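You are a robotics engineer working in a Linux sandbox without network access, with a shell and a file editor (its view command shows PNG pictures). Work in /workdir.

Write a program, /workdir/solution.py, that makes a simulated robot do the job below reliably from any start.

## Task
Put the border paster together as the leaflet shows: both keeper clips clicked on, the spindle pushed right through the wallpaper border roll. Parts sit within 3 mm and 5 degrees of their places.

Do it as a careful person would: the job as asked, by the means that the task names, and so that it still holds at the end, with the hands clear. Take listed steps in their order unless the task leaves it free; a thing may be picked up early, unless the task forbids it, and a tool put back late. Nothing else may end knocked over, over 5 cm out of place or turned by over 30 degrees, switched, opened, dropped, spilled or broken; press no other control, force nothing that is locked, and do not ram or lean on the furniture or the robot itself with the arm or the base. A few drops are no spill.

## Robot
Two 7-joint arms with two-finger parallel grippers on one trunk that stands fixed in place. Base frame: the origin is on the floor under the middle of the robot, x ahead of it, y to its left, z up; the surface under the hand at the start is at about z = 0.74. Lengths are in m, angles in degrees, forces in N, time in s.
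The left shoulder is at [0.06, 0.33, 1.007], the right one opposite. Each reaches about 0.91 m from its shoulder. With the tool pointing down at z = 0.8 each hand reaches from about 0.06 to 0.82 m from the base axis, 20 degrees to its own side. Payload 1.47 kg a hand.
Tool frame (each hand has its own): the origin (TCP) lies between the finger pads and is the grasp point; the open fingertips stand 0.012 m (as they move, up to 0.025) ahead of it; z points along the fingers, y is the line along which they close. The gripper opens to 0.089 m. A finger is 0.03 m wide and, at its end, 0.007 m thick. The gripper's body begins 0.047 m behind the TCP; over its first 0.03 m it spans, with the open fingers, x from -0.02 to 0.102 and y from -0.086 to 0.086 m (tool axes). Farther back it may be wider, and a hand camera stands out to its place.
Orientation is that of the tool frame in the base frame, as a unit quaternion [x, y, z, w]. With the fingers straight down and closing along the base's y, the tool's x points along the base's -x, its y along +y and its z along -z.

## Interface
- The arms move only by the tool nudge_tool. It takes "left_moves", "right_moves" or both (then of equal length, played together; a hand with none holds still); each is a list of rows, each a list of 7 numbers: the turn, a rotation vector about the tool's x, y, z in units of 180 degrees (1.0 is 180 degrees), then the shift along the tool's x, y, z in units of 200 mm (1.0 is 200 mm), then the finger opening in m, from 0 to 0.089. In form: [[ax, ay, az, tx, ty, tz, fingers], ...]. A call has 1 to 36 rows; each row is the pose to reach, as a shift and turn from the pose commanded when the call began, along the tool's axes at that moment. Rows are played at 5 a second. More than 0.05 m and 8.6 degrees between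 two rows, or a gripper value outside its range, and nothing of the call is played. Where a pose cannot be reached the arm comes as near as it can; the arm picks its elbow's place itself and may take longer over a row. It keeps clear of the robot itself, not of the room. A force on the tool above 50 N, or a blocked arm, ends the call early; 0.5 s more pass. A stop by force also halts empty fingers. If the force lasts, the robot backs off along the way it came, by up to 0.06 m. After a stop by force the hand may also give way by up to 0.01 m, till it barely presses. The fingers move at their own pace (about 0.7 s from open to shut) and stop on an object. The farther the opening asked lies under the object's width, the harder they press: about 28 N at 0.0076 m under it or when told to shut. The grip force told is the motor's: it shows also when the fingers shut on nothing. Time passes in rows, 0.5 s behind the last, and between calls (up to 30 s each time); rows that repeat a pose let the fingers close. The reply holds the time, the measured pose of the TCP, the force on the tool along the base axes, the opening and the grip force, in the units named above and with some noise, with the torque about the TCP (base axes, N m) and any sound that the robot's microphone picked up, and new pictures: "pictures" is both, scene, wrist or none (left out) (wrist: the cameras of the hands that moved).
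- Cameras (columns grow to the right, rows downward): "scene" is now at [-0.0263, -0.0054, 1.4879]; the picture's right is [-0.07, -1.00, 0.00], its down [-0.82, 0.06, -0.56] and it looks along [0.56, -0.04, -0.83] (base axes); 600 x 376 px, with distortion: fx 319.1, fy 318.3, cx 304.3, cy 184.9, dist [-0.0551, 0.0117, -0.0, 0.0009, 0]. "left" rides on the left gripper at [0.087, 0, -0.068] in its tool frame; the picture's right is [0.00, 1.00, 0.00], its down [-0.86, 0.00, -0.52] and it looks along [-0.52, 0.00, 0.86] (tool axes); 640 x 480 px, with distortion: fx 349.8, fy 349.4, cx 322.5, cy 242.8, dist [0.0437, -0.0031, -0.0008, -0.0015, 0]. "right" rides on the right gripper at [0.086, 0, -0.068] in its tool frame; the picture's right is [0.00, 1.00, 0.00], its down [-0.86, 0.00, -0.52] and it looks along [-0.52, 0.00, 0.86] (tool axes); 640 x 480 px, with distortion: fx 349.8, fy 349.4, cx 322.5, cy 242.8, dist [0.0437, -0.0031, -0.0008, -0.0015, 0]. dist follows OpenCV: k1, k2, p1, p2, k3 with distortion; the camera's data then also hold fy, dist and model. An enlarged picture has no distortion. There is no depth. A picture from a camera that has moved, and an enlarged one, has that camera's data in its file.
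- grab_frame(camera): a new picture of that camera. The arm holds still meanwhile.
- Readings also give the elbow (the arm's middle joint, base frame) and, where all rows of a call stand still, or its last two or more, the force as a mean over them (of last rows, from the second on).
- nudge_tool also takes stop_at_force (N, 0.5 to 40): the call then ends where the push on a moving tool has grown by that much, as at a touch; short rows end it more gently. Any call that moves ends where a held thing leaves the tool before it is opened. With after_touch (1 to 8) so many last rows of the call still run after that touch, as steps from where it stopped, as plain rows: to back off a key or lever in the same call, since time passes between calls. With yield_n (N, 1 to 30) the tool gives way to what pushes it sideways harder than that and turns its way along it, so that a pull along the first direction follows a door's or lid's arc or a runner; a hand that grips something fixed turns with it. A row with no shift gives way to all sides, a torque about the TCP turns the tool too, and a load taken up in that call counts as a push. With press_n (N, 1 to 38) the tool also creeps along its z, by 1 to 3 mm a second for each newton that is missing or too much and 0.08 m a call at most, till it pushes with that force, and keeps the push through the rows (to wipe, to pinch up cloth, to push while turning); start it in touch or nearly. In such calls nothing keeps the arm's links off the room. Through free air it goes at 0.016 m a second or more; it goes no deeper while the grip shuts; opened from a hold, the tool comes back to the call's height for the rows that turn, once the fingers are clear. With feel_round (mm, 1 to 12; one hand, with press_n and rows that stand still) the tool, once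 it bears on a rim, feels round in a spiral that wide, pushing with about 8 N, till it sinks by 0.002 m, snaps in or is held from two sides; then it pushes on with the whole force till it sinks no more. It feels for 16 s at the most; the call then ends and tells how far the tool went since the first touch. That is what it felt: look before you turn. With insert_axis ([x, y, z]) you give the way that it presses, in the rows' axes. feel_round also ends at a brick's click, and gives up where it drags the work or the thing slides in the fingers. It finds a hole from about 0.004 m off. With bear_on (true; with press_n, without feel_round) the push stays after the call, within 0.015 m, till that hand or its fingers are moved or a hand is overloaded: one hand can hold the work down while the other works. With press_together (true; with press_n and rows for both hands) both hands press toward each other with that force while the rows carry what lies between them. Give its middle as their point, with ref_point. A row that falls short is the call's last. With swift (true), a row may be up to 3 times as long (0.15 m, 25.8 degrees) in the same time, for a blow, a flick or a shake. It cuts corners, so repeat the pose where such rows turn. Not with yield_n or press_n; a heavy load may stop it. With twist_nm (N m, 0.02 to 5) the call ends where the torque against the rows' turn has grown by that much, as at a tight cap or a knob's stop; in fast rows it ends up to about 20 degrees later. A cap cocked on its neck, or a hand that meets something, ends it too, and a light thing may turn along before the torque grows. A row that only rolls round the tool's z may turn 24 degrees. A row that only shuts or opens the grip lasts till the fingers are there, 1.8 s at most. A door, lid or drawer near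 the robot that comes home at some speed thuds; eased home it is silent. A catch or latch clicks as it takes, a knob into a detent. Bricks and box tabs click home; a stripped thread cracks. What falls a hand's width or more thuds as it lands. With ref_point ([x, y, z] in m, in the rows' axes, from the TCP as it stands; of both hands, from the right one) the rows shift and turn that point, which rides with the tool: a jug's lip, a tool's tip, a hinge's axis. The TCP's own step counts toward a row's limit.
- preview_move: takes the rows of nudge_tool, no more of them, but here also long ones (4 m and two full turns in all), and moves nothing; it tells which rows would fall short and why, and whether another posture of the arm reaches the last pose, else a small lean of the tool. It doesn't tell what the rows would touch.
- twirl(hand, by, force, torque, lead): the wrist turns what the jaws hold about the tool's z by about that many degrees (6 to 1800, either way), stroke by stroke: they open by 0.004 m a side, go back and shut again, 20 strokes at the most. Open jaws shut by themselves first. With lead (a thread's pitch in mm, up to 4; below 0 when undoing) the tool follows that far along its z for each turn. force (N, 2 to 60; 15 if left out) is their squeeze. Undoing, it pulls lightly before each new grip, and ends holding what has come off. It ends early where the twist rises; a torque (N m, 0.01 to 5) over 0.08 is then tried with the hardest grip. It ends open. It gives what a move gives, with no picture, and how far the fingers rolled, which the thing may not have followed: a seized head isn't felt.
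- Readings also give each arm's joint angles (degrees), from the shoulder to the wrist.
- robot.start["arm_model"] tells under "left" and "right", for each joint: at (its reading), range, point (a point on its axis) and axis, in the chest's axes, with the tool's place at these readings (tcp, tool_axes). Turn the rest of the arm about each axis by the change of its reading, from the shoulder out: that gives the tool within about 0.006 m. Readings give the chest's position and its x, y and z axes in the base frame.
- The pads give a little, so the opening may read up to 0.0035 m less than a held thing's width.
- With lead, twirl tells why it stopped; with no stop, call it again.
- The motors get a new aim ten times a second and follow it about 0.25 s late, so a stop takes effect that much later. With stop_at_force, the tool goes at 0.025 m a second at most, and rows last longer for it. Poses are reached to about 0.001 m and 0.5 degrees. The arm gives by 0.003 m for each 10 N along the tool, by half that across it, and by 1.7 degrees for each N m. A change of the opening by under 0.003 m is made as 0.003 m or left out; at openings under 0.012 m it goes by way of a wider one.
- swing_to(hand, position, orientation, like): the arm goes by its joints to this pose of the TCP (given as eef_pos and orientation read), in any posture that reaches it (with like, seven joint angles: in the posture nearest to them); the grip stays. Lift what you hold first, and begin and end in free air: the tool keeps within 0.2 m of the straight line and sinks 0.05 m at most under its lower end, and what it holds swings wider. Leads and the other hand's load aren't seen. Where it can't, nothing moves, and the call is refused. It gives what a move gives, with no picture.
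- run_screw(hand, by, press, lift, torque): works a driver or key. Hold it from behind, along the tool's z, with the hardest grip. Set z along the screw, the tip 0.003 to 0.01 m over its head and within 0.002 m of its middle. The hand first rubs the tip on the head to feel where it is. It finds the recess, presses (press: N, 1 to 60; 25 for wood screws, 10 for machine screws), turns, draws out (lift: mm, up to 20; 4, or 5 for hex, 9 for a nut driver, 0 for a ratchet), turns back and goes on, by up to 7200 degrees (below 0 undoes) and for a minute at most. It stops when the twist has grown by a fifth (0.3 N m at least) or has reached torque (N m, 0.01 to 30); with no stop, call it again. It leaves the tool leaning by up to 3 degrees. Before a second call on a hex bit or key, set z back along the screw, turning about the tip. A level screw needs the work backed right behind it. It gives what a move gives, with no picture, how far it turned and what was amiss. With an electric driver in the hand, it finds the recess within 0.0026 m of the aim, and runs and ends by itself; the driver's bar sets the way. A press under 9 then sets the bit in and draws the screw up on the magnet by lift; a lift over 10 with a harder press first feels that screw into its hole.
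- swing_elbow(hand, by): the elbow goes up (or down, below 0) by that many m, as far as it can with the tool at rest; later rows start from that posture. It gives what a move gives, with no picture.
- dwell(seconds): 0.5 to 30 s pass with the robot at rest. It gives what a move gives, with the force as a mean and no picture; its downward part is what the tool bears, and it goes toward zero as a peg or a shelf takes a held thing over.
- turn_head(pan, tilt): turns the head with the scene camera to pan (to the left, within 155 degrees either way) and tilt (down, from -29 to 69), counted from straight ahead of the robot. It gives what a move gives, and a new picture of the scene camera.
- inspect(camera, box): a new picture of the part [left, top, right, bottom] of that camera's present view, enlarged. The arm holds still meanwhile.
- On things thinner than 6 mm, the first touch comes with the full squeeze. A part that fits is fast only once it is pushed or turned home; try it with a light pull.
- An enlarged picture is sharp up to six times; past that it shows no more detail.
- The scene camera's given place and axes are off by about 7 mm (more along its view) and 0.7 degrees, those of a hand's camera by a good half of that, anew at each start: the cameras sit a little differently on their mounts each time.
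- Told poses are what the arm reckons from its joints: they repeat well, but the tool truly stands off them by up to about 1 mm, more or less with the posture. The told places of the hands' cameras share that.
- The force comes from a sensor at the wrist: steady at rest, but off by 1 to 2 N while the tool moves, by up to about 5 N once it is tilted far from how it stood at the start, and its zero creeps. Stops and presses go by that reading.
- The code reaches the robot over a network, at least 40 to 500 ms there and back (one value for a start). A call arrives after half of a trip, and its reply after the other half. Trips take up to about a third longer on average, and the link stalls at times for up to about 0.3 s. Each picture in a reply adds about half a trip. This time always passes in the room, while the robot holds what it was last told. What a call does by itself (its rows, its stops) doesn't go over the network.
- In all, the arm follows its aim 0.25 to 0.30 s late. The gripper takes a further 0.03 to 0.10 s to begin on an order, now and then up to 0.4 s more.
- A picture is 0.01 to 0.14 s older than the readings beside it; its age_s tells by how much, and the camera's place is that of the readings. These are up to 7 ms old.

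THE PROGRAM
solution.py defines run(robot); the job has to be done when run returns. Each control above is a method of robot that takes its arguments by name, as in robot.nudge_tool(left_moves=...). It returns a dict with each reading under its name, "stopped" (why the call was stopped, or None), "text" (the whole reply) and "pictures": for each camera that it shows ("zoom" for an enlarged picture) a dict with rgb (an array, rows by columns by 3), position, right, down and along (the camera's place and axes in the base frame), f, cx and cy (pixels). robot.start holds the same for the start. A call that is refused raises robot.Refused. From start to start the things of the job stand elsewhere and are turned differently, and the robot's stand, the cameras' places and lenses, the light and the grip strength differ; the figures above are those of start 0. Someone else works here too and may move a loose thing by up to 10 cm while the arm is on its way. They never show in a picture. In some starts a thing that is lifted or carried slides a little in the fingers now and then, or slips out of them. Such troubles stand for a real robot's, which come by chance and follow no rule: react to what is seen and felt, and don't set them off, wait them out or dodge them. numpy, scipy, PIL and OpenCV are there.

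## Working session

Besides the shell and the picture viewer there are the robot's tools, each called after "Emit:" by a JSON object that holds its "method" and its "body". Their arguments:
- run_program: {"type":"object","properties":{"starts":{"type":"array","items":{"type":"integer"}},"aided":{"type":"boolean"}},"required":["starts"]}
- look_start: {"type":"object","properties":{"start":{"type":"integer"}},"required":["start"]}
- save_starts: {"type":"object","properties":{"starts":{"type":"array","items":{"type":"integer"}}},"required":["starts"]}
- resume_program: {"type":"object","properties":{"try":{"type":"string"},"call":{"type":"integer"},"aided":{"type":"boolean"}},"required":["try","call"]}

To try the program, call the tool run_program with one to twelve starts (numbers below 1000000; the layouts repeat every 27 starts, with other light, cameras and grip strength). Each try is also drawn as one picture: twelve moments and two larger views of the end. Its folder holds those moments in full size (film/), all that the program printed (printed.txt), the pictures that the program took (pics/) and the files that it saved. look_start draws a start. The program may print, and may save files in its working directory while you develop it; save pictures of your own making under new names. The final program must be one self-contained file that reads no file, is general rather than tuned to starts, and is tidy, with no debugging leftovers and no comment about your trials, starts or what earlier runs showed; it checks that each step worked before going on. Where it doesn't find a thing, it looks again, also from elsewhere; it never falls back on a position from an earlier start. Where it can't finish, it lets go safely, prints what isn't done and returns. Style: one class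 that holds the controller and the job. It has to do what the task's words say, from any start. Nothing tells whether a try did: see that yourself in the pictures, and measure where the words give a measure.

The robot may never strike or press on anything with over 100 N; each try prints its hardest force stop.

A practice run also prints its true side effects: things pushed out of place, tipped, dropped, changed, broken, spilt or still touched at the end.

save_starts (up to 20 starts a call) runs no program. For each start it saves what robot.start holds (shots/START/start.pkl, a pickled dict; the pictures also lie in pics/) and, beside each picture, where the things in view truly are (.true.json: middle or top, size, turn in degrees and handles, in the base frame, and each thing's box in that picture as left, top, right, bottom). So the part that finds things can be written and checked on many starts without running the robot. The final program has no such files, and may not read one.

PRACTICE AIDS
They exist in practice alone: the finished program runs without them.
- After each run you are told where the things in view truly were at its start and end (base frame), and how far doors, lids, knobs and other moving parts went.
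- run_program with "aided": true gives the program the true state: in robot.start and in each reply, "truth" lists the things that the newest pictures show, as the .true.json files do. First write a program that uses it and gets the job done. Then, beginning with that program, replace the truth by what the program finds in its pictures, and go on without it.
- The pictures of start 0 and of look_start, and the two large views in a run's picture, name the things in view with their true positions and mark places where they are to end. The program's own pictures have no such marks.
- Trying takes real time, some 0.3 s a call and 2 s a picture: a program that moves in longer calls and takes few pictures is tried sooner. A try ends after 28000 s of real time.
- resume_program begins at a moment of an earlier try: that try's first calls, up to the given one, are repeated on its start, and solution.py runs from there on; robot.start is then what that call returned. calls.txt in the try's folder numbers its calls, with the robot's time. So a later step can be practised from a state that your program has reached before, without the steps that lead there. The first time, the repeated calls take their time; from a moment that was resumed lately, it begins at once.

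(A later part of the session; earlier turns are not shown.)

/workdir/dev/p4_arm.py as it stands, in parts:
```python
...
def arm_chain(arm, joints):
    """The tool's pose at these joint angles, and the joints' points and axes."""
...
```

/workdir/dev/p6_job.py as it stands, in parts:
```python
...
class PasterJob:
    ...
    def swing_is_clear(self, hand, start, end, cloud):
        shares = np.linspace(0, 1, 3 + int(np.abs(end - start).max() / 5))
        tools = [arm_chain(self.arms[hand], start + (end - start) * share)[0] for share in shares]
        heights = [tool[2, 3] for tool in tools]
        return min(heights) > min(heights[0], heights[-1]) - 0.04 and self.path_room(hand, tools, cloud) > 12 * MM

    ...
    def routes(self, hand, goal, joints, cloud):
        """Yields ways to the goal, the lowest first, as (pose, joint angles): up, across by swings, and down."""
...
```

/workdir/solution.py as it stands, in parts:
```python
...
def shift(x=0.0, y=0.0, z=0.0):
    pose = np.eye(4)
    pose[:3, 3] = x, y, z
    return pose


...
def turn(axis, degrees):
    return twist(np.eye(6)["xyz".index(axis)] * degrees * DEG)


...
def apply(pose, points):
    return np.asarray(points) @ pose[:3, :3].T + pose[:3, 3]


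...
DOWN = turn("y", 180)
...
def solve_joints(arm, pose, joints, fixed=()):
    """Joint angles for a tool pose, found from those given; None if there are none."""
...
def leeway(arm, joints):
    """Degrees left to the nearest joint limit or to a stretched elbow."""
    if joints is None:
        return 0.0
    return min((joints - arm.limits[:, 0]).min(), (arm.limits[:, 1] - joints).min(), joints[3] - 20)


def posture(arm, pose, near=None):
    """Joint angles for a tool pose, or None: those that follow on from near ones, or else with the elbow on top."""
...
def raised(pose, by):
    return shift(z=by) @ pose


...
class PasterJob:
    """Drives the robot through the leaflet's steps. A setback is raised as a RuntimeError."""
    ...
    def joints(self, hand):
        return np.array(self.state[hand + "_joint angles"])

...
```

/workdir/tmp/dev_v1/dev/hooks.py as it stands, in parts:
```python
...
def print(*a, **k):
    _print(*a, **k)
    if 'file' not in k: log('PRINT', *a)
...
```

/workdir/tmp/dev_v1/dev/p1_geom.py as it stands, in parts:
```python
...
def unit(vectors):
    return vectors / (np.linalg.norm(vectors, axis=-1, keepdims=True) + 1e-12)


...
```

Emit:
{"method": "run_program", "body": {"starts": [249,267,244,251,256,261]}}

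```text
start 249: the program ran to its end; ended at 14 s after 9 calls; force stops 0; side effects: none; picture: runs/034_start249/film.png
truly, at the start (base frame, m): paster frame middle [0.732, -0.006, 0.791], turned -95.0 degrees; paste trough middle [0.702, -0.23, 0.756], turned -90.0 degrees; white bearing block middle [0.614, -0.375, 0.752], turned -80.0 degrees; blue bearing block middle [0.495, -0.03, 0.757], turned -15.0 degrees; white bearing block middle [0.562, -0.066, 0.752], turned 53.0 degrees; blue bearing block middle [0.827, -0.251, 0.757], turned -77.0 degrees; ribbed paste roller middle [0.525, 0.245, 0.772], turned -86.0 degrees; press roller middle [0.595, 0.25, 0.772], turned -86.0 degrees; guide rod middle [0.686, 0.279, 0.753], turned -1.0 degrees; roll spindle middle [0.715, 0.251, 0.772], turned -86.0 degrees; wiper bar middle [0.763, -0.231, 0.75], turned -92.0 degrees; wallpaper border roll middle [0.743, -0.423, 0.766], turned -50.0 degrees; keeper clip middle [0.591, -0.24, 0.746], turned -41.0 degrees; keeper clip middle [0.528, -0.331, 0.746], turned -116.0 degrees; yellow tester pot middle [0.645, -0.56, 0.755], turned -60.0 degrees; roller rest middle [0.62, 0.252, 0.758], turned -86.0 degrees
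truly, at the end (base frame, m): paster frame middle [0.732, -0.006, 0.791], turned -95.0 degrees; paste trough middle [0.702, -0.23, 0.756], turned -90.0 degrees; white bearing block middle [0.614, -0.375, 0.752], turned -80.0 degrees; blue bearing block middle [0.495, -0.03, 0.757], turned -15.0 degrees; white bearing block middle [0.562, -0.066, 0.752], turned 53.0 degrees; blue bearing block middle [0.827, -0.251, 0.757], turned -77.0 degrees; ribbed paste roller middle [0.525, 0.245, 0.772], turned -86.0 degrees; press roller middle [0.595, 0.25, 0.772], turned -86.0 degrees; guide rod middle [0.686, 0.279, 0.753], turned -1.0 degrees; roll spindle middle [0.715, 0.251, 0.772], turned -86.0 degrees; wiper bar middle [0.763, -0.231, 0.75], turned -92.0 degrees; wallpaper border roll middle [0.743, -0.423, 0.766], turned -50.0 degrees; keeper clip middle [0.591, -0.24, 0.746], turned -41.0 degrees; keeper clip middle [0.528, -0.331, 0.746], turned -116.0 degrees; yellow tester pot middle [0.645, -0.56, 0.755], turned -60.0 degrees
Setback: found no way for the arm.
Setback: found no way for the arm.
Setback: found no way for the arm.
Setback: found no way for the arm.
Not done: trough, white block, white block, paste roller, blue block, blue block, press roller, clip, clip, wiper, rod, roll, spindle

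start 267: the program ran to its end; ended at 932 s after 476 calls; force stops 0; side effects: none; picture: runs/034_start267/film.png
truly, at the start (base frame, m): paster frame middle [0.686, 0.009, 0.791], turned 91.0 degrees; paste trough middle [0.636, -0.225, 0.756], turned 179.0 degrees; white bearing block middle [0.521, -0.082, 0.752], turned -72.0 degrees; blue bearing block middle [0.507, 0.052, 0.757], turned 118.0 degrees; white bearing block middle [0.534, -0.165, 0.752], turned -52.0 degrees; blue bearing block middle [0.492, -0.006, 0.757], turned -151.0 degrees; ribbed paste roller middle [0.584, 0.286, 0.772], turned -109.0 degrees; press roller middle [0.65, 0.263, 0.772], turned -109.0 degrees; guide rod middle [0.845, 0.119, 0.747], turned 93.0 degrees; roll spindle middle [0.761, 0.218, 0.772], turned -109.0 degrees; wiper bar middle [0.827, -0.282, 0.75], turned -92.0 degrees; wallpaper border roll middle [0.799, -0.438, 0.766], turned 160.0 degrees; keeper clip middle [0.682, -0.384, 0.746], turned -15.0 degrees; keeper clip middle [0.652, -0.481, 0.746], turned 44.0 degrees
truly, at the end (base frame, m): paster frame middle [0.66, -0.051, 0.791], turned 106.0 degrees; paste trough middle [0.695, -0.041, 0.764], turned -74.0 degrees; white bearing block middle [0.716, -0.116, 0.788], turned -74.0 degrees; blue bearing block middle [0.716, -0.116, 0.817], turned 106.0 degrees; white bearing block middle [0.672, 0.034, 0.788], turned 106.0 degrees; blue bearing block middle [0.671, 0.034, 0.817], turned -74.0 degrees; ribbed paste roller middle [0.694, -0.041, 0.792], turned -74.0 degrees; press roller middle [0.694, -0.042, 0.826], turned -74.0 degrees; guide rod middle [0.646, -0.056, 0.8], turned 106.0 degrees; roll spindle middle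 [0.593, -0.063, 0.784], turned 106.0 degrees; wiper bar middle [0.74, -0.028, 0.796], turned -74.0 degrees; wallpaper border roll middle [0.594, -0.069, 0.785], turned 107.0 degrees; keeper clip middle [0.716, -0.115, 0.84], turned 107.0 degrees; keeper clip middle [0.672, 0.034, 0.84], turned 106.0 degrees; green mailer left front ear middle [0.515, -0.745, 0.741], turned to -0.0 degrees (shut 90.0, open 0.0); green mailer left inner wall middle [0.586, -0.676, 0.741], turned to -0.0 degrees (shut 90.0, open 0.0)
truly, parts that move: green mailer left front ear turns from 90 (shut) to 0 (open) degrees: -0 at the start, -0 to -0 on the way, -0 at the end; green mailer left inner wall turns from 90 (shut) to 0 (open) degrees: -0 at the start, -0 to -0 on the way, -0 at the end
Setback: the trough slipped out of the fingers.
Setback: found no way for the arm.
The paster is put together.

start 244: the program ran to its end; ended at 784 s after 343 calls; force stops 0; side effects: none; picture: runs/034_start244/film.png
truly, at the start (base frame, m): paster frame middle [0.421, 0.008, 0.791], turned -89.0 degrees; paste trough middle [0.414, -0.205, 0.756], turned -92.0 degrees; white bearing block middle [0.262, -0.044, 0.752], turned -99.0 degrees; blue bearing block middle [0.348, -0.342, 0.757], turned -137.0 degrees; white bearing block middle [0.372, -0.398, 0.752], turned -82.0 degrees; blue bearing block middle [0.264, 0.011, 0.757], turned 171.0 degrees; ribbed paste roller middle [0.377, 0.262, 0.772], turned -80.0 degrees; press roller middle [0.446, 0.274, 0.772], turned -80.0 degrees; guide rod middle [0.256, 0.259, 0.747], turned 113.0 degrees; roll spindle middle [0.565, 0.288, 0.772], turned -80.0 degrees; wiper bar middle [0.607, -0.228, 0.75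], turned 89.0 degrees; wallpaper border roll middle [0.448, -0.46, 0.766], turned 86.0 degrees; keeper clip middle [0.264, -0.322, 0.746], turned -77.0 degrees; keeper clip middle [0.309, -0.459, 0.746], turned -71.0 degrees; roller rest middle [0.47, 0.279, 0.758], turned -80.0 degrees; leaflet middle [0.761, -0.022, 0.873], turned -91.0 degrees
truly, at the end (base frame, m): paster frame middle [0.421, 0.008, 0.791], turned -89.0 degrees; paste trough middle [0.386, 0.008, 0.764], turned 91.0 degrees; white bearing block middle [0.385, 0.086, 0.788], turned 91.0 degrees; blue bearing block middle [0.387, -0.07, 0.817], turned -89.0 degrees; white bearing block middle [0.387, -0.07, 0.788], turned 91.0 degrees; ribbed paste roller middle [0.385, 0.009, 0.792], turned 91.0 degrees; press roller middle [0.386, 0.008, 0.826], turned 91.0 degrees; guide rod middle [0.436, 0.01, 0.8], turned -89.0 degrees; roll spindle middle [0.489, 0.003, 0.784], turned -89.0 degrees; wiper bar middle [0.338, 0.008, 0.796], turned -89.0 degrees; wallpaper border roll middle [0.489, 0.009, 0.785], turned -89.0 degrees; keeper clip middle [0.385, 0.086, 0.84], turned 91.0 degrees; keeper clip middle [0.387, -0.07, 0.84], turned -89.0 degrees; yellow tester pot middle [0.395, -0.56, 0.755], turned -60.0 degrees; green mailer left inner wall middle [0.336, -0.676, 0.741], turned to -0.0 degrees (shut 90.0, open 0.0); green mailer left wall top middle [0.336, -0.705, 0.741], turned to -0.0 degrees (shut 90.0, open 0.0)
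truly, parts that move: green mailer left inner wall turns from 90 (shut) to 0 (open) degrees: -0 at the start, -0 to -0 on the way, -0 at the end; green mailer left wall top turns from 90 (shut) to 0 (open) degrees: -0 at the start, -0 to -0 on the way, -0 at the end
Setback: the fingers missed the trough.
The paster is put together.

start 251: the program ran to its end; ended at 631 s after 344 calls; force stops 0; side effects: none; picture: runs/034_start251/film.png
truly, at the start (base frame, m): paster frame middle [0.475, 0.03, 0.791], turned -90.0 degrees; paste trough middle [0.369, -0.143, 0.756], turned 99.0 degrees; white bearing block middle [0.295, -0.094, 0.752], turned 124.0 degrees; blue bearing block middle [0.306, 0.093, 0.757], turned 119.0 degrees; white bearing block middle [0.32, -0.281, 0.752], turned 38.0 degrees; blue bearing block middle [0.317, -0.339, 0.757], turned 79.0 degrees; ribbed paste roller middle [0.292, 0.276, 0.772], turned -85.0 degrees; press roller middle [0.362, 0.283, 0.772], turned -85.0 degrees; guide rod middle [0.56, 0.26, 0.747], turned 102.0 degrees; roll spindle middle [0.482, 0.287, 0.772], turned -85.0 degrees; wiper bar middle [0.605, -0.199, 0.75], turned 136.0 degrees; wallpaper border roll middle [0.516, -0.379, 0.766], turned -68.0 degrees; keeper clip middle [0.287, -0.211, 0.746], turned -155.0 degrees; keeper clip middle [0.381, -0.319, 0.746], turned -34.0 degrees; roller rest middle [0.387, 0.285, 0.758], turned -85.0 degrees
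truly, at the end (base frame, m): paster frame middle [0.475, 0.03, 0.791], turned -90.0 degrees; paste trough middle [0.44, 0.03, 0.764], turned -90.0 degrees; white bearing block middle [0.44, 0.108, 0.788], turned -90.0 degrees; blue bearing block middle [0.44, 0.108, 0.817], turned -90.0 degrees; blue bearing block middle [0.44, -0.048, 0.817], turned 90.0 degrees; ribbed paste roller middle [0.44, 0.029, 0.792], turned 90.0 degrees; press roller middle [0.441, 0.031, 0.826], turned 90.0 degrees; guide rod middle [0.491, 0.031, 0.8], turned -90.0 degrees; roll spindle middle [0.543, 0.024, 0.784], turned -90.0 degrees; wiper bar middle [0.392, 0.03, 0.796], turned -90.0 degrees; wallpaper border roll middle [0.544, 0.03, 0.785], turned 90.0 degrees; keeper clip middle [0.44, -0.048, 0.84], turned 90.0 degrees; keeper clip middle [0.44, 0.108, 0.84], turned 90.0 degrees; green mailer left inner wall middle [0.386, -0.626, 0.741], turned to -0.0 degrees (shut 90.0, open 0.0); green mailer left wall top middle [0.386, -0.655, 0.741], turned to -0.0 degrees (shut 90.0, open 0.0); yellow tester pot middle [0.445, -0.51, 0.755], turned -60.0 degrees
truly, parts that move: green mailer left inner wall turns from 90 (shut) to 0 (open) degrees: -0 at the start, -0 to -0 on the way, -0 at the end; green mailer left wall top turns from 90 (shut) to 0 (open) degrees: -0 at the start, -0 to -0 on the way, -0 at the end
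The paster is put together.

start 256: the program ran to its end; ended at 637 s after 340 calls; force stops 0; side effects: none; picture: runs/034_start256/film.png
truly, at the start (base frame, m): paster frame middle [0.474, 0.02, 0.791], turned -84.0 degrees; paste trough middle [0.513, -0.411, 0.756], turned -176.0 degrees; white bearing block middle [0.377, 0.188, 0.752], turned -3.0 degrees; blue bearing block middle [0.417, -0.333, 0.757], turned 93.0 degrees; white bearing block middle [0.317, -0.081, 0.752], turned 20.0 degrees; blue bearing block middle [0.291, 0.107, 0.757], turned 30.0 degrees; ribbed paste roller middle [0.311, 0.337, 0.772], turned -100.0 degrees; press roller middle [0.38, 0.325, 0.772], turned -100.0 degrees; guide rod middle [0.56, 0.248, 0.747], turned -90.0 degrees; roll spindle middle [0.496, 0.298, 0.772], turned -100.0 degrees; wiper bar middle [0.494, -0.177, 0.75], turned -65.0 degrees; wallpaper border roll middle [0.524, -0.326, 0.766], turned 171.0 degrees; keeper clip middle [0.319, -0.201, 0.746], turned 44.0 degrees; keeper clip middle [0.393, -0.266, 0.746], turned 102.0 degrees; roller rest middle [0.404, 0.321, 0.758], turned -100.0 degrees; leaflet middle [0.731, 0.066, 0.873], turned -98.0 degrees
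truly, at the end (base frame, m): paster frame middle [0.471, 0.019, 0.791], turned -86.0 degrees; paste trough middle [0.436, 0.016, 0.764], turned -85.0 degrees; white bearing block middle [0.431, 0.095, 0.788], turned -86.0 degrees; blue bearing block middle [0.431, 0.095, 0.817], turned -86.0 degrees; blue bearing block middle [0.443, -0.061, 0.817], turned -86.0 degrees; ribbed paste roller middle [0.438, 0.016, 0.792], turned 94.0 degrees; press roller middle [0.437, 0.018, 0.826], turned 94.0 degrees; guide rod middle [0.488, 0.021, 0.8], turned 94.0 degrees; roll spindle middle [0.54, 0.018, 0.784], turned -86.0 degrees; wiper bar middle [0.389, 0.012, 0.796], turned 94.0 degrees; wallpaper border roll middle [0.54, 0.025, 0.785], turned -86.0 degrees; keeper clip middle [0.431, 0.094, 0.84], turned -86.0 degrees; keeper clip middle [0.443, -0.061, 0.84], turned -86.0 degrees; green mailer left inner wall middle [0.336, -0.626, 0.741], turned to -0.0 degrees (shut 90.0, open 0.0); yellow tester pot middle [0.395, -0.51, 0.755], turned -60.0 degrees; green mailer left wall top middle [0.336, -0.655, 0.741], turned to -0.0 degrees (shut 90.0, open 0.0)
truly, parts that move: green mailer left inner wall turns from 90 (shut) to 0 (open) degrees: -0 at the start, -0 to -0 on the way, -0 at the end; green mailer left wall top turns from 90 (shut) to 0 (open) degrees: -0 at the start, -0 to -0 on the way, -0 at the end
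The paster is put together.

start 261: the program ran to its end; ended at 749 s after 390 calls; force stops 0; side effects: none; picture: runs/034_start261/film.png
truly, at the start (base frame, m): paster frame middle [0.504, 0.031, 0.791], turned 87.0 degrees; paste trough middle [0.57, -0.152, 0.756], turned -102.0 degrees; white bearing block middle [0.658, -0.153, 0.752], turned -124.0 degrees; blue bearing block middle [0.385, -0.345, 0.757], turned 5.0 degrees; white bearing block middle [0.48, -0.126, 0.752], turned 19.0 degrees; blue bearing block middle [0.652, 0.037, 0.757], turned -148.0 degrees; ribbed paste roller middle [0.463, 0.26, 0.772], turned -87.0 degrees; press roller middle [0.533, 0.264, 0.772], turned -87.0 degrees; guide rod middle [0.666, 0.285, 0.75], turned -150.0 degrees; roll spindle middle [0.653, 0.263, 0.772], turned -87.0 degrees; wiper bar middle [0.72, -0.344, 0.75], turned 83.0 degrees; wallpaper border roll middle [0.59, -0.356, 0.766], turned 160.0 degrees; keeper clip middle [0.448, -0.343, 0.746], turned -66.0 degrees; keeper clip middle [0.443, -0.427, 0.746], turned -134.0 degrees; yellow tester pot middle [0.545, -0.56, 0.755], turned -60.0 degrees; roller rest middle [0.558, 0.265, 0.758], turned -87.0 degrees
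truly, at the end (base frame, m): paster frame middle [0.512, -0.001, 0.791], turned 102.0 degrees; paste trough middle [0.546, 0.006, 0.764], turned -79.0 degrees; white bearing block middle [0.53, 0.083, 0.788], turned -78.0 degrees; blue bearing block middle [0.53, 0.083, 0.817], turned 102.0 degrees; white bearing block middle [0.562, -0.07, 0.788], turned 102.0 degrees; blue bearing block middle [0.562, -0.07, 0.817], turned -78.0 degrees; ribbed paste roller middle [0.545, 0.006, 0.792], turned -78.0 degrees; press roller middle [0.545, 0.008, 0.826], turned -78.0 degrees; guide rod middle [0.496, -0.004, 0.8], turned -78.0 degrees; roll spindle middle [0.444, -0.008, 0.784], turned 102.0 degrees; wiper bar middle [0.593, 0.017, 0.796], turned 102.0 degrees; wallpaper border roll middle [0.446, -0.013, 0.785], turned 102.0 degrees; keeper clip middle [0.562, -0.07, 0.84], turned -78.0 degrees; keeper clip middle [0.53, 0.083, 0.84], turned -78.0 degrees; green mailer left inner wall middle [0.486, -0.676, 0.741], turned to -0.0 degrees (shut 90.0, open 0.0); green mailer left front ear middle [0.415, -0.745, 0.741], turned to -0.0 degrees (shut 90.0, open 0.0)
truly, parts that move: green mailer left inner wall turns from 90 (shut) to 0 (open) degrees: -0 at the start, -0 to -0 on the way, -0 at the end; green mailer left front ear turns from 90 (shut) to 0 (open) degrees: -0 at the start, -0 to -0 on the way, -0 at the end
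Setback: the roll slipped out of the fingers.
The paster is put together.
```

```bash
cd /workdir; cat runs/034_start249/calls.txt | cut -c1-400; ls runs/034_start249 runs/034_start249/pics
```

```text
1 2.0 s nudge_tool
2 5.7 s swing_to
3 7.0 s nudge_tool
4 8.2 s nudge_tool
5 9.4 s nudge_tool
6 10.3 s nudge_tool
7 11.5 s nudge_tool
8 12.6 s nudge_tool
9 13.6 s nudge_tool
runs/034_start249:
calls.txt
film
film.png
pics
printed.txt
solution.py

runs/034_start249/pics:
000_left.json
000_left.png
000_right.json
000_right.png
000_scene.json
000_scene.png
```

View /workdir/runs/034_start249/film.png

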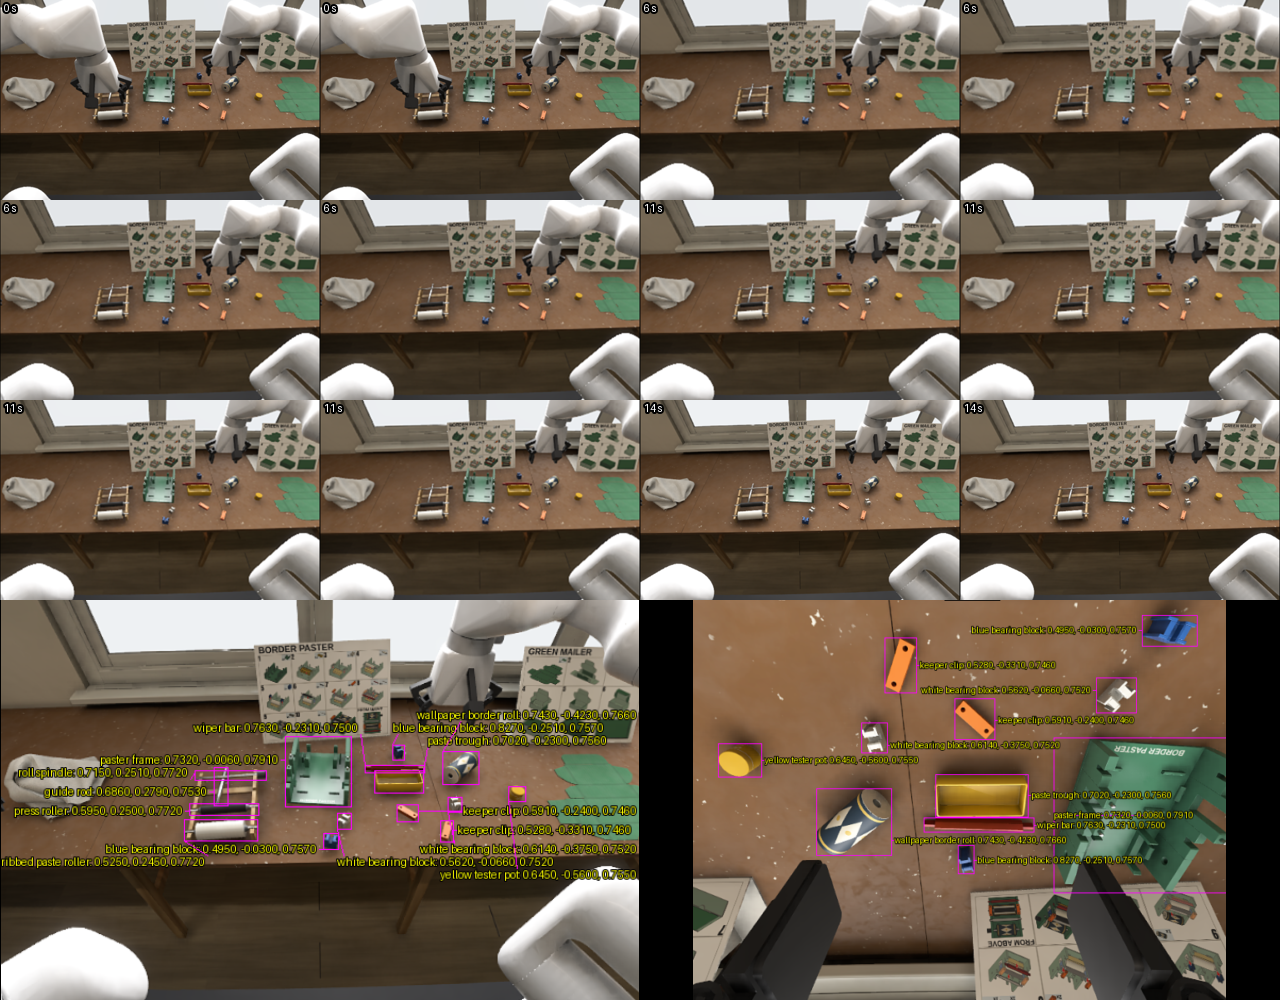

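Emit:
{"method": "save_starts", "body": {"starts": [249]}}

```text
shots/249: start.pkl, pics/000_scene.true.json, pics/000_right.true.json, pics/000_left.true.json
```

```bash
cd /workdir; cat > tmp/p249.py <<'E'
import pickle,sys,numpy as np
sys.path.insert(0,'/workdir')
import solution as S
from solution import *
np.set_printoptions(precision=3,suppress=True,linewidth=160)
st=pickle.load(open('shots/249/start.pkl','rb'))
for k,v in st.items():
    if k not in('pictures','text','arm_model'): print(k,v)
class R: 
    start=st
    class Refused(Exception):pass
j=PasterJob(R)
hand='right'
arm=j.arms[hand]
print(arm.limits)
p=raised(j.aims[hand], max(0,j.table+0.33-j.aims[hand][2,3]))
jj=solve_joints(arm,p,j.joints(hand)); print('lifted',p[:3,3],jj,leeway(arm,jj), np.linalg.norm(apply(p,[0,0,-.24])-arm.points[0]))
side=-1
goal=shift(0.36, side * 0.6, j.table + 0.3) @ turn("z", 180 + side * 42) @ DOWN
print(posture(arm,goal))
E
python3 tmp/p249.py
```

```text
stopped None
time 0.0
left_eef_pos [0.358, 0.1594, 1.0868]
left_orientation [-0.001, 1.0, 0.001, 0.001]
left_contact_force [0.0, 0.0, 0.0]
left_ft_torque [0.0, 0.0, 0.0]
left_opening 0.0888
left_grip_force 0.2
left_joint angles [61.5, -29.1, -23.7, 121.9, -11.4, 85.2, -138.4]
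left_elbow [0.0299, 0.4279, 1.2862]
right_eef_pos [0.5697, -0.2611, 1.0053]
right_orientation [-0.001, 1.0, -0.001, 0.0]
right_contact_force [0.0, 0.0, 0.0]
right_ft_torque [0.0, 0.0, 0.0]
right_opening 0.0888
right_grip_force 0.1
right_joint angles [-60.9, 36.2, 88.4, 99.7, -36.7, 81.2, -146.5]
right_elbow [0.191, -0.457, 1.243]
chest position [0.0, 0.0, 1.007]
chest axes [[1.0, 0.0004, 0.0], [-0.0004, 1.0, 0.0], [0.0, 0.0, 1.0]]
head pan, tilt [-1.4, 48.6]
[[-175.  175.]
 [-116.  118.]
 [-175.  175.]
 [  -3.  181.]
 [-175.  175.]
 [ -95.  178.]
 [-175.  175.]]
lifted [ 0.57  -0.261  1.07 ] [ -58.419   33.513   89.761   89.64   -33.631   90.224 -148.927] 26.072956787824893 0.597005773905757
[-42.001 -14.631   0.    120.164   0.004  74.461  -0.   ]
```

```bash
cd /workdir; cat >> tmp/p249.py <<'E'
j.aims[hand]=p; j.state=dict(st); j.state['right_joint angles']=list(jj)
cloud=j.cloud()
for stops in j.routes(hand,goal,None,cloud):
    print([ (s[0][:3,3],s[1]) for s in stops])
    for a,b in zip(stops,stops[1:]):
        ts=np.array([arm_chain(arm,a[1]+(b[1]-a[1])*s)[0][:3,3] for s in np.linspace(0,1,21)])
        d=unit(ts[-1]-ts[0]); off=np.linalg.norm(np.cross(ts-ts[0],d),axis=1).max()
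        print('   clear',j.swing_is_clear(hand,a[1],b[1],cloud),'off',off,'zmin',ts[:,2].min(), 'zmax',ts[:,2].max())
E
python3 tmp/p249.py | tail -n +33
```

```text
[(array([ 0.57 , -0.261,  1.07 ]), array([ -58.419,   33.513,   89.761,   89.64 ,  -33.631,   90.224, -148.927])), (array([ 0.36, -0.6 ,  1.04]), array([-42.001, -14.631,   0.   , 120.164,   0.004,  74.461,  -0.   ]))]
   clear False off 0.0842106371054594 zmin 0.9808774674436919 zmax 1.0699662702216344
[(array([ 0.57 , -0.261,  1.07 ]), array([ -58.419,   33.513,   89.761,   89.64 ,  -33.631,   90.224, -148.927])), (array([ 0.36, -0.6 ,  1.04]), array([-42.001, -14.631,   0.   , 120.164,   0.004,  74.461,  -0.   ]))]
   clear False off 0.0842106371054594 zmin 0.9808774674436919 zmax 1.0699662702216344
[(array([ 0.57 , -0.261,  1.07 ]), array([ -58.419,   33.513,   89.761,   89.64 ,  -33.631,   90.224, -148.927])), (array([ 0.36, -0.6 ,  1.04]), array([-42.001, -14.631,   0.   , 120.164,   0.004,  74.461,  -0.   ]))]
   clear False off 0.0842106371054594 zmin 0.9808774674436919 zmax 1.0699662702216344
[(array([ 0.57 , -0.261,  1.07 ]), array([ -58.419,   33.513,   89.761,   89.64 ,  -33.631,   90.224, -148.927])), (array([ 0.36, -0.6 ,  1.04]), array([-42.001, -14.631,   0.   , 120.164,   0.004,  74.461,  -0.   ]))]
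   clear False off 0.0842106371054594 zmin 0.9808774674436919 zmax 1.0699662702216344
[(array([ 0.57 , -0.261,  1.07 ]), array([ -58.419,   33.513,   89.761,   89.64 ,  -33.631,   90.224, -148.927])), (array([ 0.36, -0.6 ,  1.04]), array([-42.001, -14.631,   0.   , 120.164,   0.004,  74.461,  -0.   ]))]
   clear False off 0.0842106371054594 zmin 0.9808774674436919 zmax 1.0699662702216344
[(array([ 0.57 , -0.261,  1.07 ]), array([ -58.419,   33.513,   89.761,   89.64 ,  -33.631,   90.224, -148.927])), (array([ 0.36, -0.6 ,  1.04]), array([-42.001, -14.631,   0.   , 120.164,   0.004,  74.461,  -0.   ]))]
   clear False off 0.0842106371054594 zmin 0.9808774674436919 zmax 1.0699662702216344
[(array([ 0.57 , -0.261,  1.09 ]), array([ -56.758,   32.843,   89.412,   85.839,  -33.   ,   93.232, -149.63 ])), (array([ 0.36, -0.6 ,  1.09]), array([-42.002, -14.415,   0.   , 111.8  ,   0.004,  82.607,  -0.   ]))]
   clear False off 0.08267789869159844 zmin 1.0176373678835253 zmax 1.0899962399886685
[(array([ 0.57 , -0.261,  1.07 ]), array([ -58.419,   33.513,   89.761,   89.64 ,  -33.631,   90.224, -148.927])), (array([ 0.53 , -0.374,  1.04 ]), array([ -5.33 ,  -1.506,  -0.   , 106.638,   0.   ,  74.866, -74.464])), (array([ 0.36, -0.6 ,  1.04]), array([-42.001, -14.631,   0.   , 120.164,   0.004,  74.461,  -0.   ]))]
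   clear False off 0.07908881062142128 zmin 0.9809029016457496 zmax 1.0699662702216344
   clear True off 0.024206725360570554 zmin 1.0399484798622045 zmax 1.0419160501570266
[(array([ 0.57 , -0.261,  1.07 ]), array([ -58.419,   33.513,   89.761,   89.64 ,  -33.631,   90.224, -148.927])), (array([ 0.53 , -0.374,  1.04 ]), array([ -5.33 ,  -1.506,  -0.   , 106.638,   0.   ,  74.866, -74.464])), (array([ 0.36, -0.6 ,  1.04]), array([-42.001, -14.631,   0.   , 120.164,   0.004,  74.461,  -0.   ]))]
   clear False off 0.07908881062142128 zmin 0.9809029016457496 zmax 1.0699662702216344
   clear True off 0.024206725360570554 zmin 1.0399484798622045 zmax 1.0419160501570266
[(array([ 0.57 , -0.261,  1.07 ]), array([ -58.419,   33.513,   89.761,   89.64 ,  -33.631,   90.224, -148.927])), (array([ 0.53 , -0.374,  1.04 ]), array([ -5.33 ,  -1.506,  -0.   , 106.638,   0.   ,  74.866, -74.464])), (array([ 0.36, -0.6 ,  1.04]), array([-42.001, -14.631,   0.   , 120.164,   0.004,  74.461,  -0.   ]))]
   clear False off 0.07908881062142128 zmin 0.9809029016457496 zmax 1.0699662702216344
   clear True off 0.024206725360570554 zmin 1.0399484798622045 zmax 1.0419160501570266
[(array([ 0.57 , -0.261,  1.07 ]), array([ -58.419,   33.513,   89.761,   89.64 ,  -33.631,   90.224, -148.927])), (array([ 0.53 , -0.374,  1.04 ]), array([ -5.33 ,  -1.506,  -0.   , 106.638,   0.   ,  74.866, -74.464])), (array([ 0.36, -0.6 ,  1.04]), array([-42.001, -14.631,   0.   , 120.164,   0.004,  74.461,  -0.   ]))]
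   clear False off 0.07908881062142128 zmin 0.9809029016457496 zmax 1.0699662702216344
   clear True off 0.024206725360570554 zmin 1.0399484798622045 zmax 1.0419160501570266
[(array([ 0.57 , -0.261,  1.07 ]), array([ -58.419,   33.513,   89.761,   89.64 ,  -33.631,   90.224, -148.927])), (array([ 0.53 , -0.374,  1.04 ]), array([ -5.33 ,  -1.506,  -0.   , 106.638,   0.   ,  74.866, -74.464])), (array([ 0.36, -0.6 ,  1.04]), array([-42.001, -14.631,   0.   , 120.164,   0.004,  74.461,  -0.   ]))]
   clear False off 0.07908881062142128 zmin 0.9809029016457496 zmax 1.0699662702216344
   clear True off 0.024206725360570554 zmin 1.0399484798622045 zmax 1.0419160501570266
[(array([ 0.57 , -0.261,  1.07 ]), array([ -58.419,   33.513,   89.761,   89.64 ,  -33.631,   90.224, -148.927])), (array([ 0.53 , -0.374,  1.04 ]), array([ -5.33 ,  -1.506,  -0.   , 106.638,   0.   ,  74.866, -74.464])), (array([ 0.36, -0.6 ,  1.04]), array([-42.001, -14.631,   0.   , 120.164,   0.004,  74.461,  -0.   ]))]
   clear False off 0.07908881062142128 zmin 0.9809029016457496 zmax 1.0699662702216344
   clear True off 0.024206725360570554 zmin 1.0399484798622045 zmax 1.0419160501570266
[(array([ 0.57 , -0.261,  1.07 ]), array([ -58.419,   33.513,   89.761,   89.64 ,  -33.631,   90.224, -148.927])), (array([ 0.53 , -0.374,  1.04 ]), array([ -5.33 ,  -1.506,  -0.   , 106.638,   0.   ,  74.866, -74.464])), (array([ 0.36, -0.6 ,  1.04]), array([-42.001, -14.631,   0.   , 120.164,   0.004,  74.461,  -0.   ]))]
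   clear False off 0.07908881062142128 zmin 0.9809029016457496 zmax 1.0699662702216344
   clear True off 0.024206725360570554 zmin 1.0399484798622045 zmax 1.0419160501570266
[(array([ 0.57 , -0.261,  1.09 ]), array([ -56.758,   32.843,   89.412,   85.839,  -33.   ,   93.232, -149.63 ])), (array([ 0.53 , -0.368,  1.09 ]), array([ -4.675,  -1.206,   0.   ,  98.121,   0.001,  83.084, -74.816])), (array([ 0.36, -0.6 ,  1.09]), array([-42.002, -14.415,   0.   , 111.8  ,   0.004,  82.607,  -0.   ]))]
   clear False off 0.07195768510371159 zmin 1.0183306768095424 zmax 1.0899986266117738
   clear True off 0.025010810578045346 zmin 1.0899514418890923 zmax 1.091949117628602
```

Emit:
{"method": "save_starts", "body": {"starts": [1000,1001,1002,1003,1004,1005,1006,1007,1008,1009,1010,1011,1012,1013,1014,1015,1016,1017,1018,1019]}}

```text
shots/1000: start.pkl, pics/000_scene.true.json, pics/000_right.true.json, pics/000_left.true.json
shots/1001: start.pkl, pics/000_scene.true.json, pics/000_right.true.json, pics/000_left.true.json
shots/1002: start.pkl, pics/000_scene.true.json, pics/000_right.true.json, pics/000_left.true.json
shots/1003: start.pkl, pics/000_scene.true.json, pics/000_right.true.json, pics/000_left.true.json
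shots/1004: start.pkl, pics/000_scene.true.json, pics/000_right.true.json, pics/000_left.true.json
shots/1005: start.pkl, pics/000_scene.true.json, pics/000_right.true.json, pics/000_left.true.json
shots/1006: start.pkl, pics/000_scene.true.json, pics/000_right.true.json, pics/000_left.true.json
shots/1007: start.pkl, pics/000_scene.true.json, pics/000_right.true.json, pics/000_left.true.json
shots/1008: start.pkl, pics/000_scene.true.json, pics/000_right.true.json, pics/000_left.true.json
shots/1009: start.pkl, pics/000_scene.true.json, pics/000_right.true.json, pics/000_left.true.json
shots/1010: start.pkl, pics/000_scene.true.json, pics/000_right.true.json, pics/000_left.true.json
shots/1011: start.pkl, pics/000_scene.true.json, pics/000_right.true.json, pics/000_left.true.json
shots/1012: start.pkl, pics/000_scene.true.json, pics/000_right.true.json, pics/000_left.true.json
shots/1013: start.pkl, pics/000_scene.true.json, pics/000_right.true.json, pics/000_left.true.json
shots/1014: start.pkl, pics/000_scene.true.json, pics/000_right.true.json, pics/000_left.true.json
shots/1015: start.pkl, pics/000_scene.true.json, pics/000_right.true.json, pics/000_left.true.json
shots/1016: start.pkl, pics/000_scene.true.json, pics/000_right.true.json, pics/000_left.true.json
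shots/1017: start.pkl, pics/000_scene.true.json, pics/000_right.true.json, pics/000_left.true.json
shots/1018: start.pkl, pics/000_scene.true.json, pics/000_right.true.json, pics/000_left.true.json
shots/1019: start.pkl, pics/000_scene.true.json, pics/000_right.true.json, pics/000_left.true.json
```

Emit:
{"method": "save_starts", "body": {"starts": [1020,1021,1022,1023,1024,1025,1026,1027,1028,1029,1030,1031,1032,1033,1034,1035,1036,1037,1038,1039]}}

```text
shots/1020: start.pkl, pics/000_scene.true.json, pics/000_right.true.json, pics/000_left.true.json
shots/1021: start.pkl, pics/000_scene.true.json, pics/000_right.true.json, pics/000_left.true.json
shots/1022: start.pkl, pics/000_scene.true.json, pics/000_right.true.json, pics/000_left.true.json
shots/1023: start.pkl, pics/000_scene.true.json, pics/000_right.true.json, pics/000_left.true.json
shots/1024: start.pkl, pics/000_scene.true.json, pics/000_right.true.json, pics/000_left.true.json
shots/1025: start.pkl, pics/000_scene.true.json, pics/000_right.true.json, pics/000_left.true.json
shots/1026: start.pkl, pics/000_scene.true.json, pics/000_right.true.json, pics/000_left.true.json
shots/1027: start.pkl, pics/000_scene.true.json, pics/000_right.true.json, pics/000_left.true.json
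shots/1028: start.pkl, pics/000_scene.true.json, pics/000_right.true.json, pics/000_left.true.json
shots/1029: start.pkl, pics/000_scene.true.json, pics/000_right.true.json, pics/000_left.true.json
shots/1030: start.pkl, pics/000_scene.true.json, pics/000_right.true.json, pics/000_left.true.json
shots/1031: start.pkl, pics/000_scene.true.json, pics/000_right.true.json, pics/000_left.true.json
shots/1032: start.pkl, pics/000_scene.true.json, pics/000_right.true.json, pics/000_left.true.json
shots/1033: start.pkl, pics/000_scene.true.json, pics/000_right.true.json, pics/000_left.true.json
shots/1034: start.pkl, pics/000_scene.true.json, pics/000_right.true.json, pics/000_left.true.json
shots/1035: start.pkl, pics/000_scene.true.json, pics/000_right.true.json, pics/000_left.true.json
shots/1036: start.pkl, pics/000_scene.true.json, pics/000_right.true.json, pics/000_left.true.json
shots/1037: start.pkl, pics/000_scene.true.json, pics/000_right.true.json, pics/000_left.true.json
shots/1038: start.pkl, pics/000_scene.true.json, pics/000_right.true.json, pics/000_left.true.json
shots/1039: start.pkl, pics/000_scene.true.json, pics/000_right.true.json, pics/000_left.true.json
```

Emit:
{"method": "save_starts", "body": {"starts": [1040,1041,1042,1043,1044,1045,1046,1047,1048,1049,1050,1051,1052,1053,1054,1055,1056,1057,1058,1059]}}

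```text
shots/1040: start.pkl, pics/000_scene.true.json, pics/000_right.true.json, pics/000_left.true.json
shots/1041: start.pkl, pics/000_scene.true.json, pics/000_right.true.json, pics/000_left.true.json
shots/1042: start.pkl, pics/000_scene.true.json, pics/000_right.true.json, pics/000_left.true.json
shots/1043: start.pkl, pics/000_scene.true.json, pics/000_right.true.json, pics/000_left.true.json
shots/1044: start.pkl, pics/000_scene.true.json, pics/000_right.true.json, pics/000_left.true.json
shots/1045: start.pkl, pics/000_scene.true.json, pics/000_right.true.json, pics/000_left.true.json
shots/1046: start.pkl, pics/000_scene.true.json, pics/000_right.true.json, pics/000_left.true.json
shots/1047: start.pkl, pics/000_scene.true.json, pics/000_right.true.json, pics/000_left.true.json
shots/1048: start.pkl, pics/000_scene.true.json, pics/000_right.true.json, pics/000_left.true.json
shots/1049: start.pkl, pics/000_scene.true.json, pics/000_right.true.json, pics/000_left.true.json
shots/1050: start.pkl, pics/000_scene.true.json, pics/000_right.true.json, pics/000_left.true.json
shots/1051: start.pkl, pics/000_scene.true.json, pics/000_right.true.json, pics/000_left.true.json
shots/1052: start.pkl, pics/000_scene.true.json, pics/000_right.true.json, pics/000_left.true.json
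shots/1053: start.pkl, pics/000_scene.true.json, pics/000_right.true.json, pics/000_left.true.json
shots/1054: start.pkl, pics/000_scene.true.json, pics/000_right.true.json, pics/000_left.true.json
shots/1055: start.pkl, pics/000_scene.true.json, pics/000_right.true.json, pics/000_left.true.json
shots/1056: start.pkl, pics/000_scene.true.json, pics/000_right.true.json, pics/000_left.true.json
shots/1057: start.pkl, pics/000_scene.true.json, pics/000_right.true.json, pics/000_left.true.json
shots/1058: start.pkl, pics/000_scene.true.json, pics/000_right.true.json, pics/000_left.true.json
shots/1059: start.pkl, pics/000_scene.true.json, pics/000_right.true.json, pics/000_left.true.json
```

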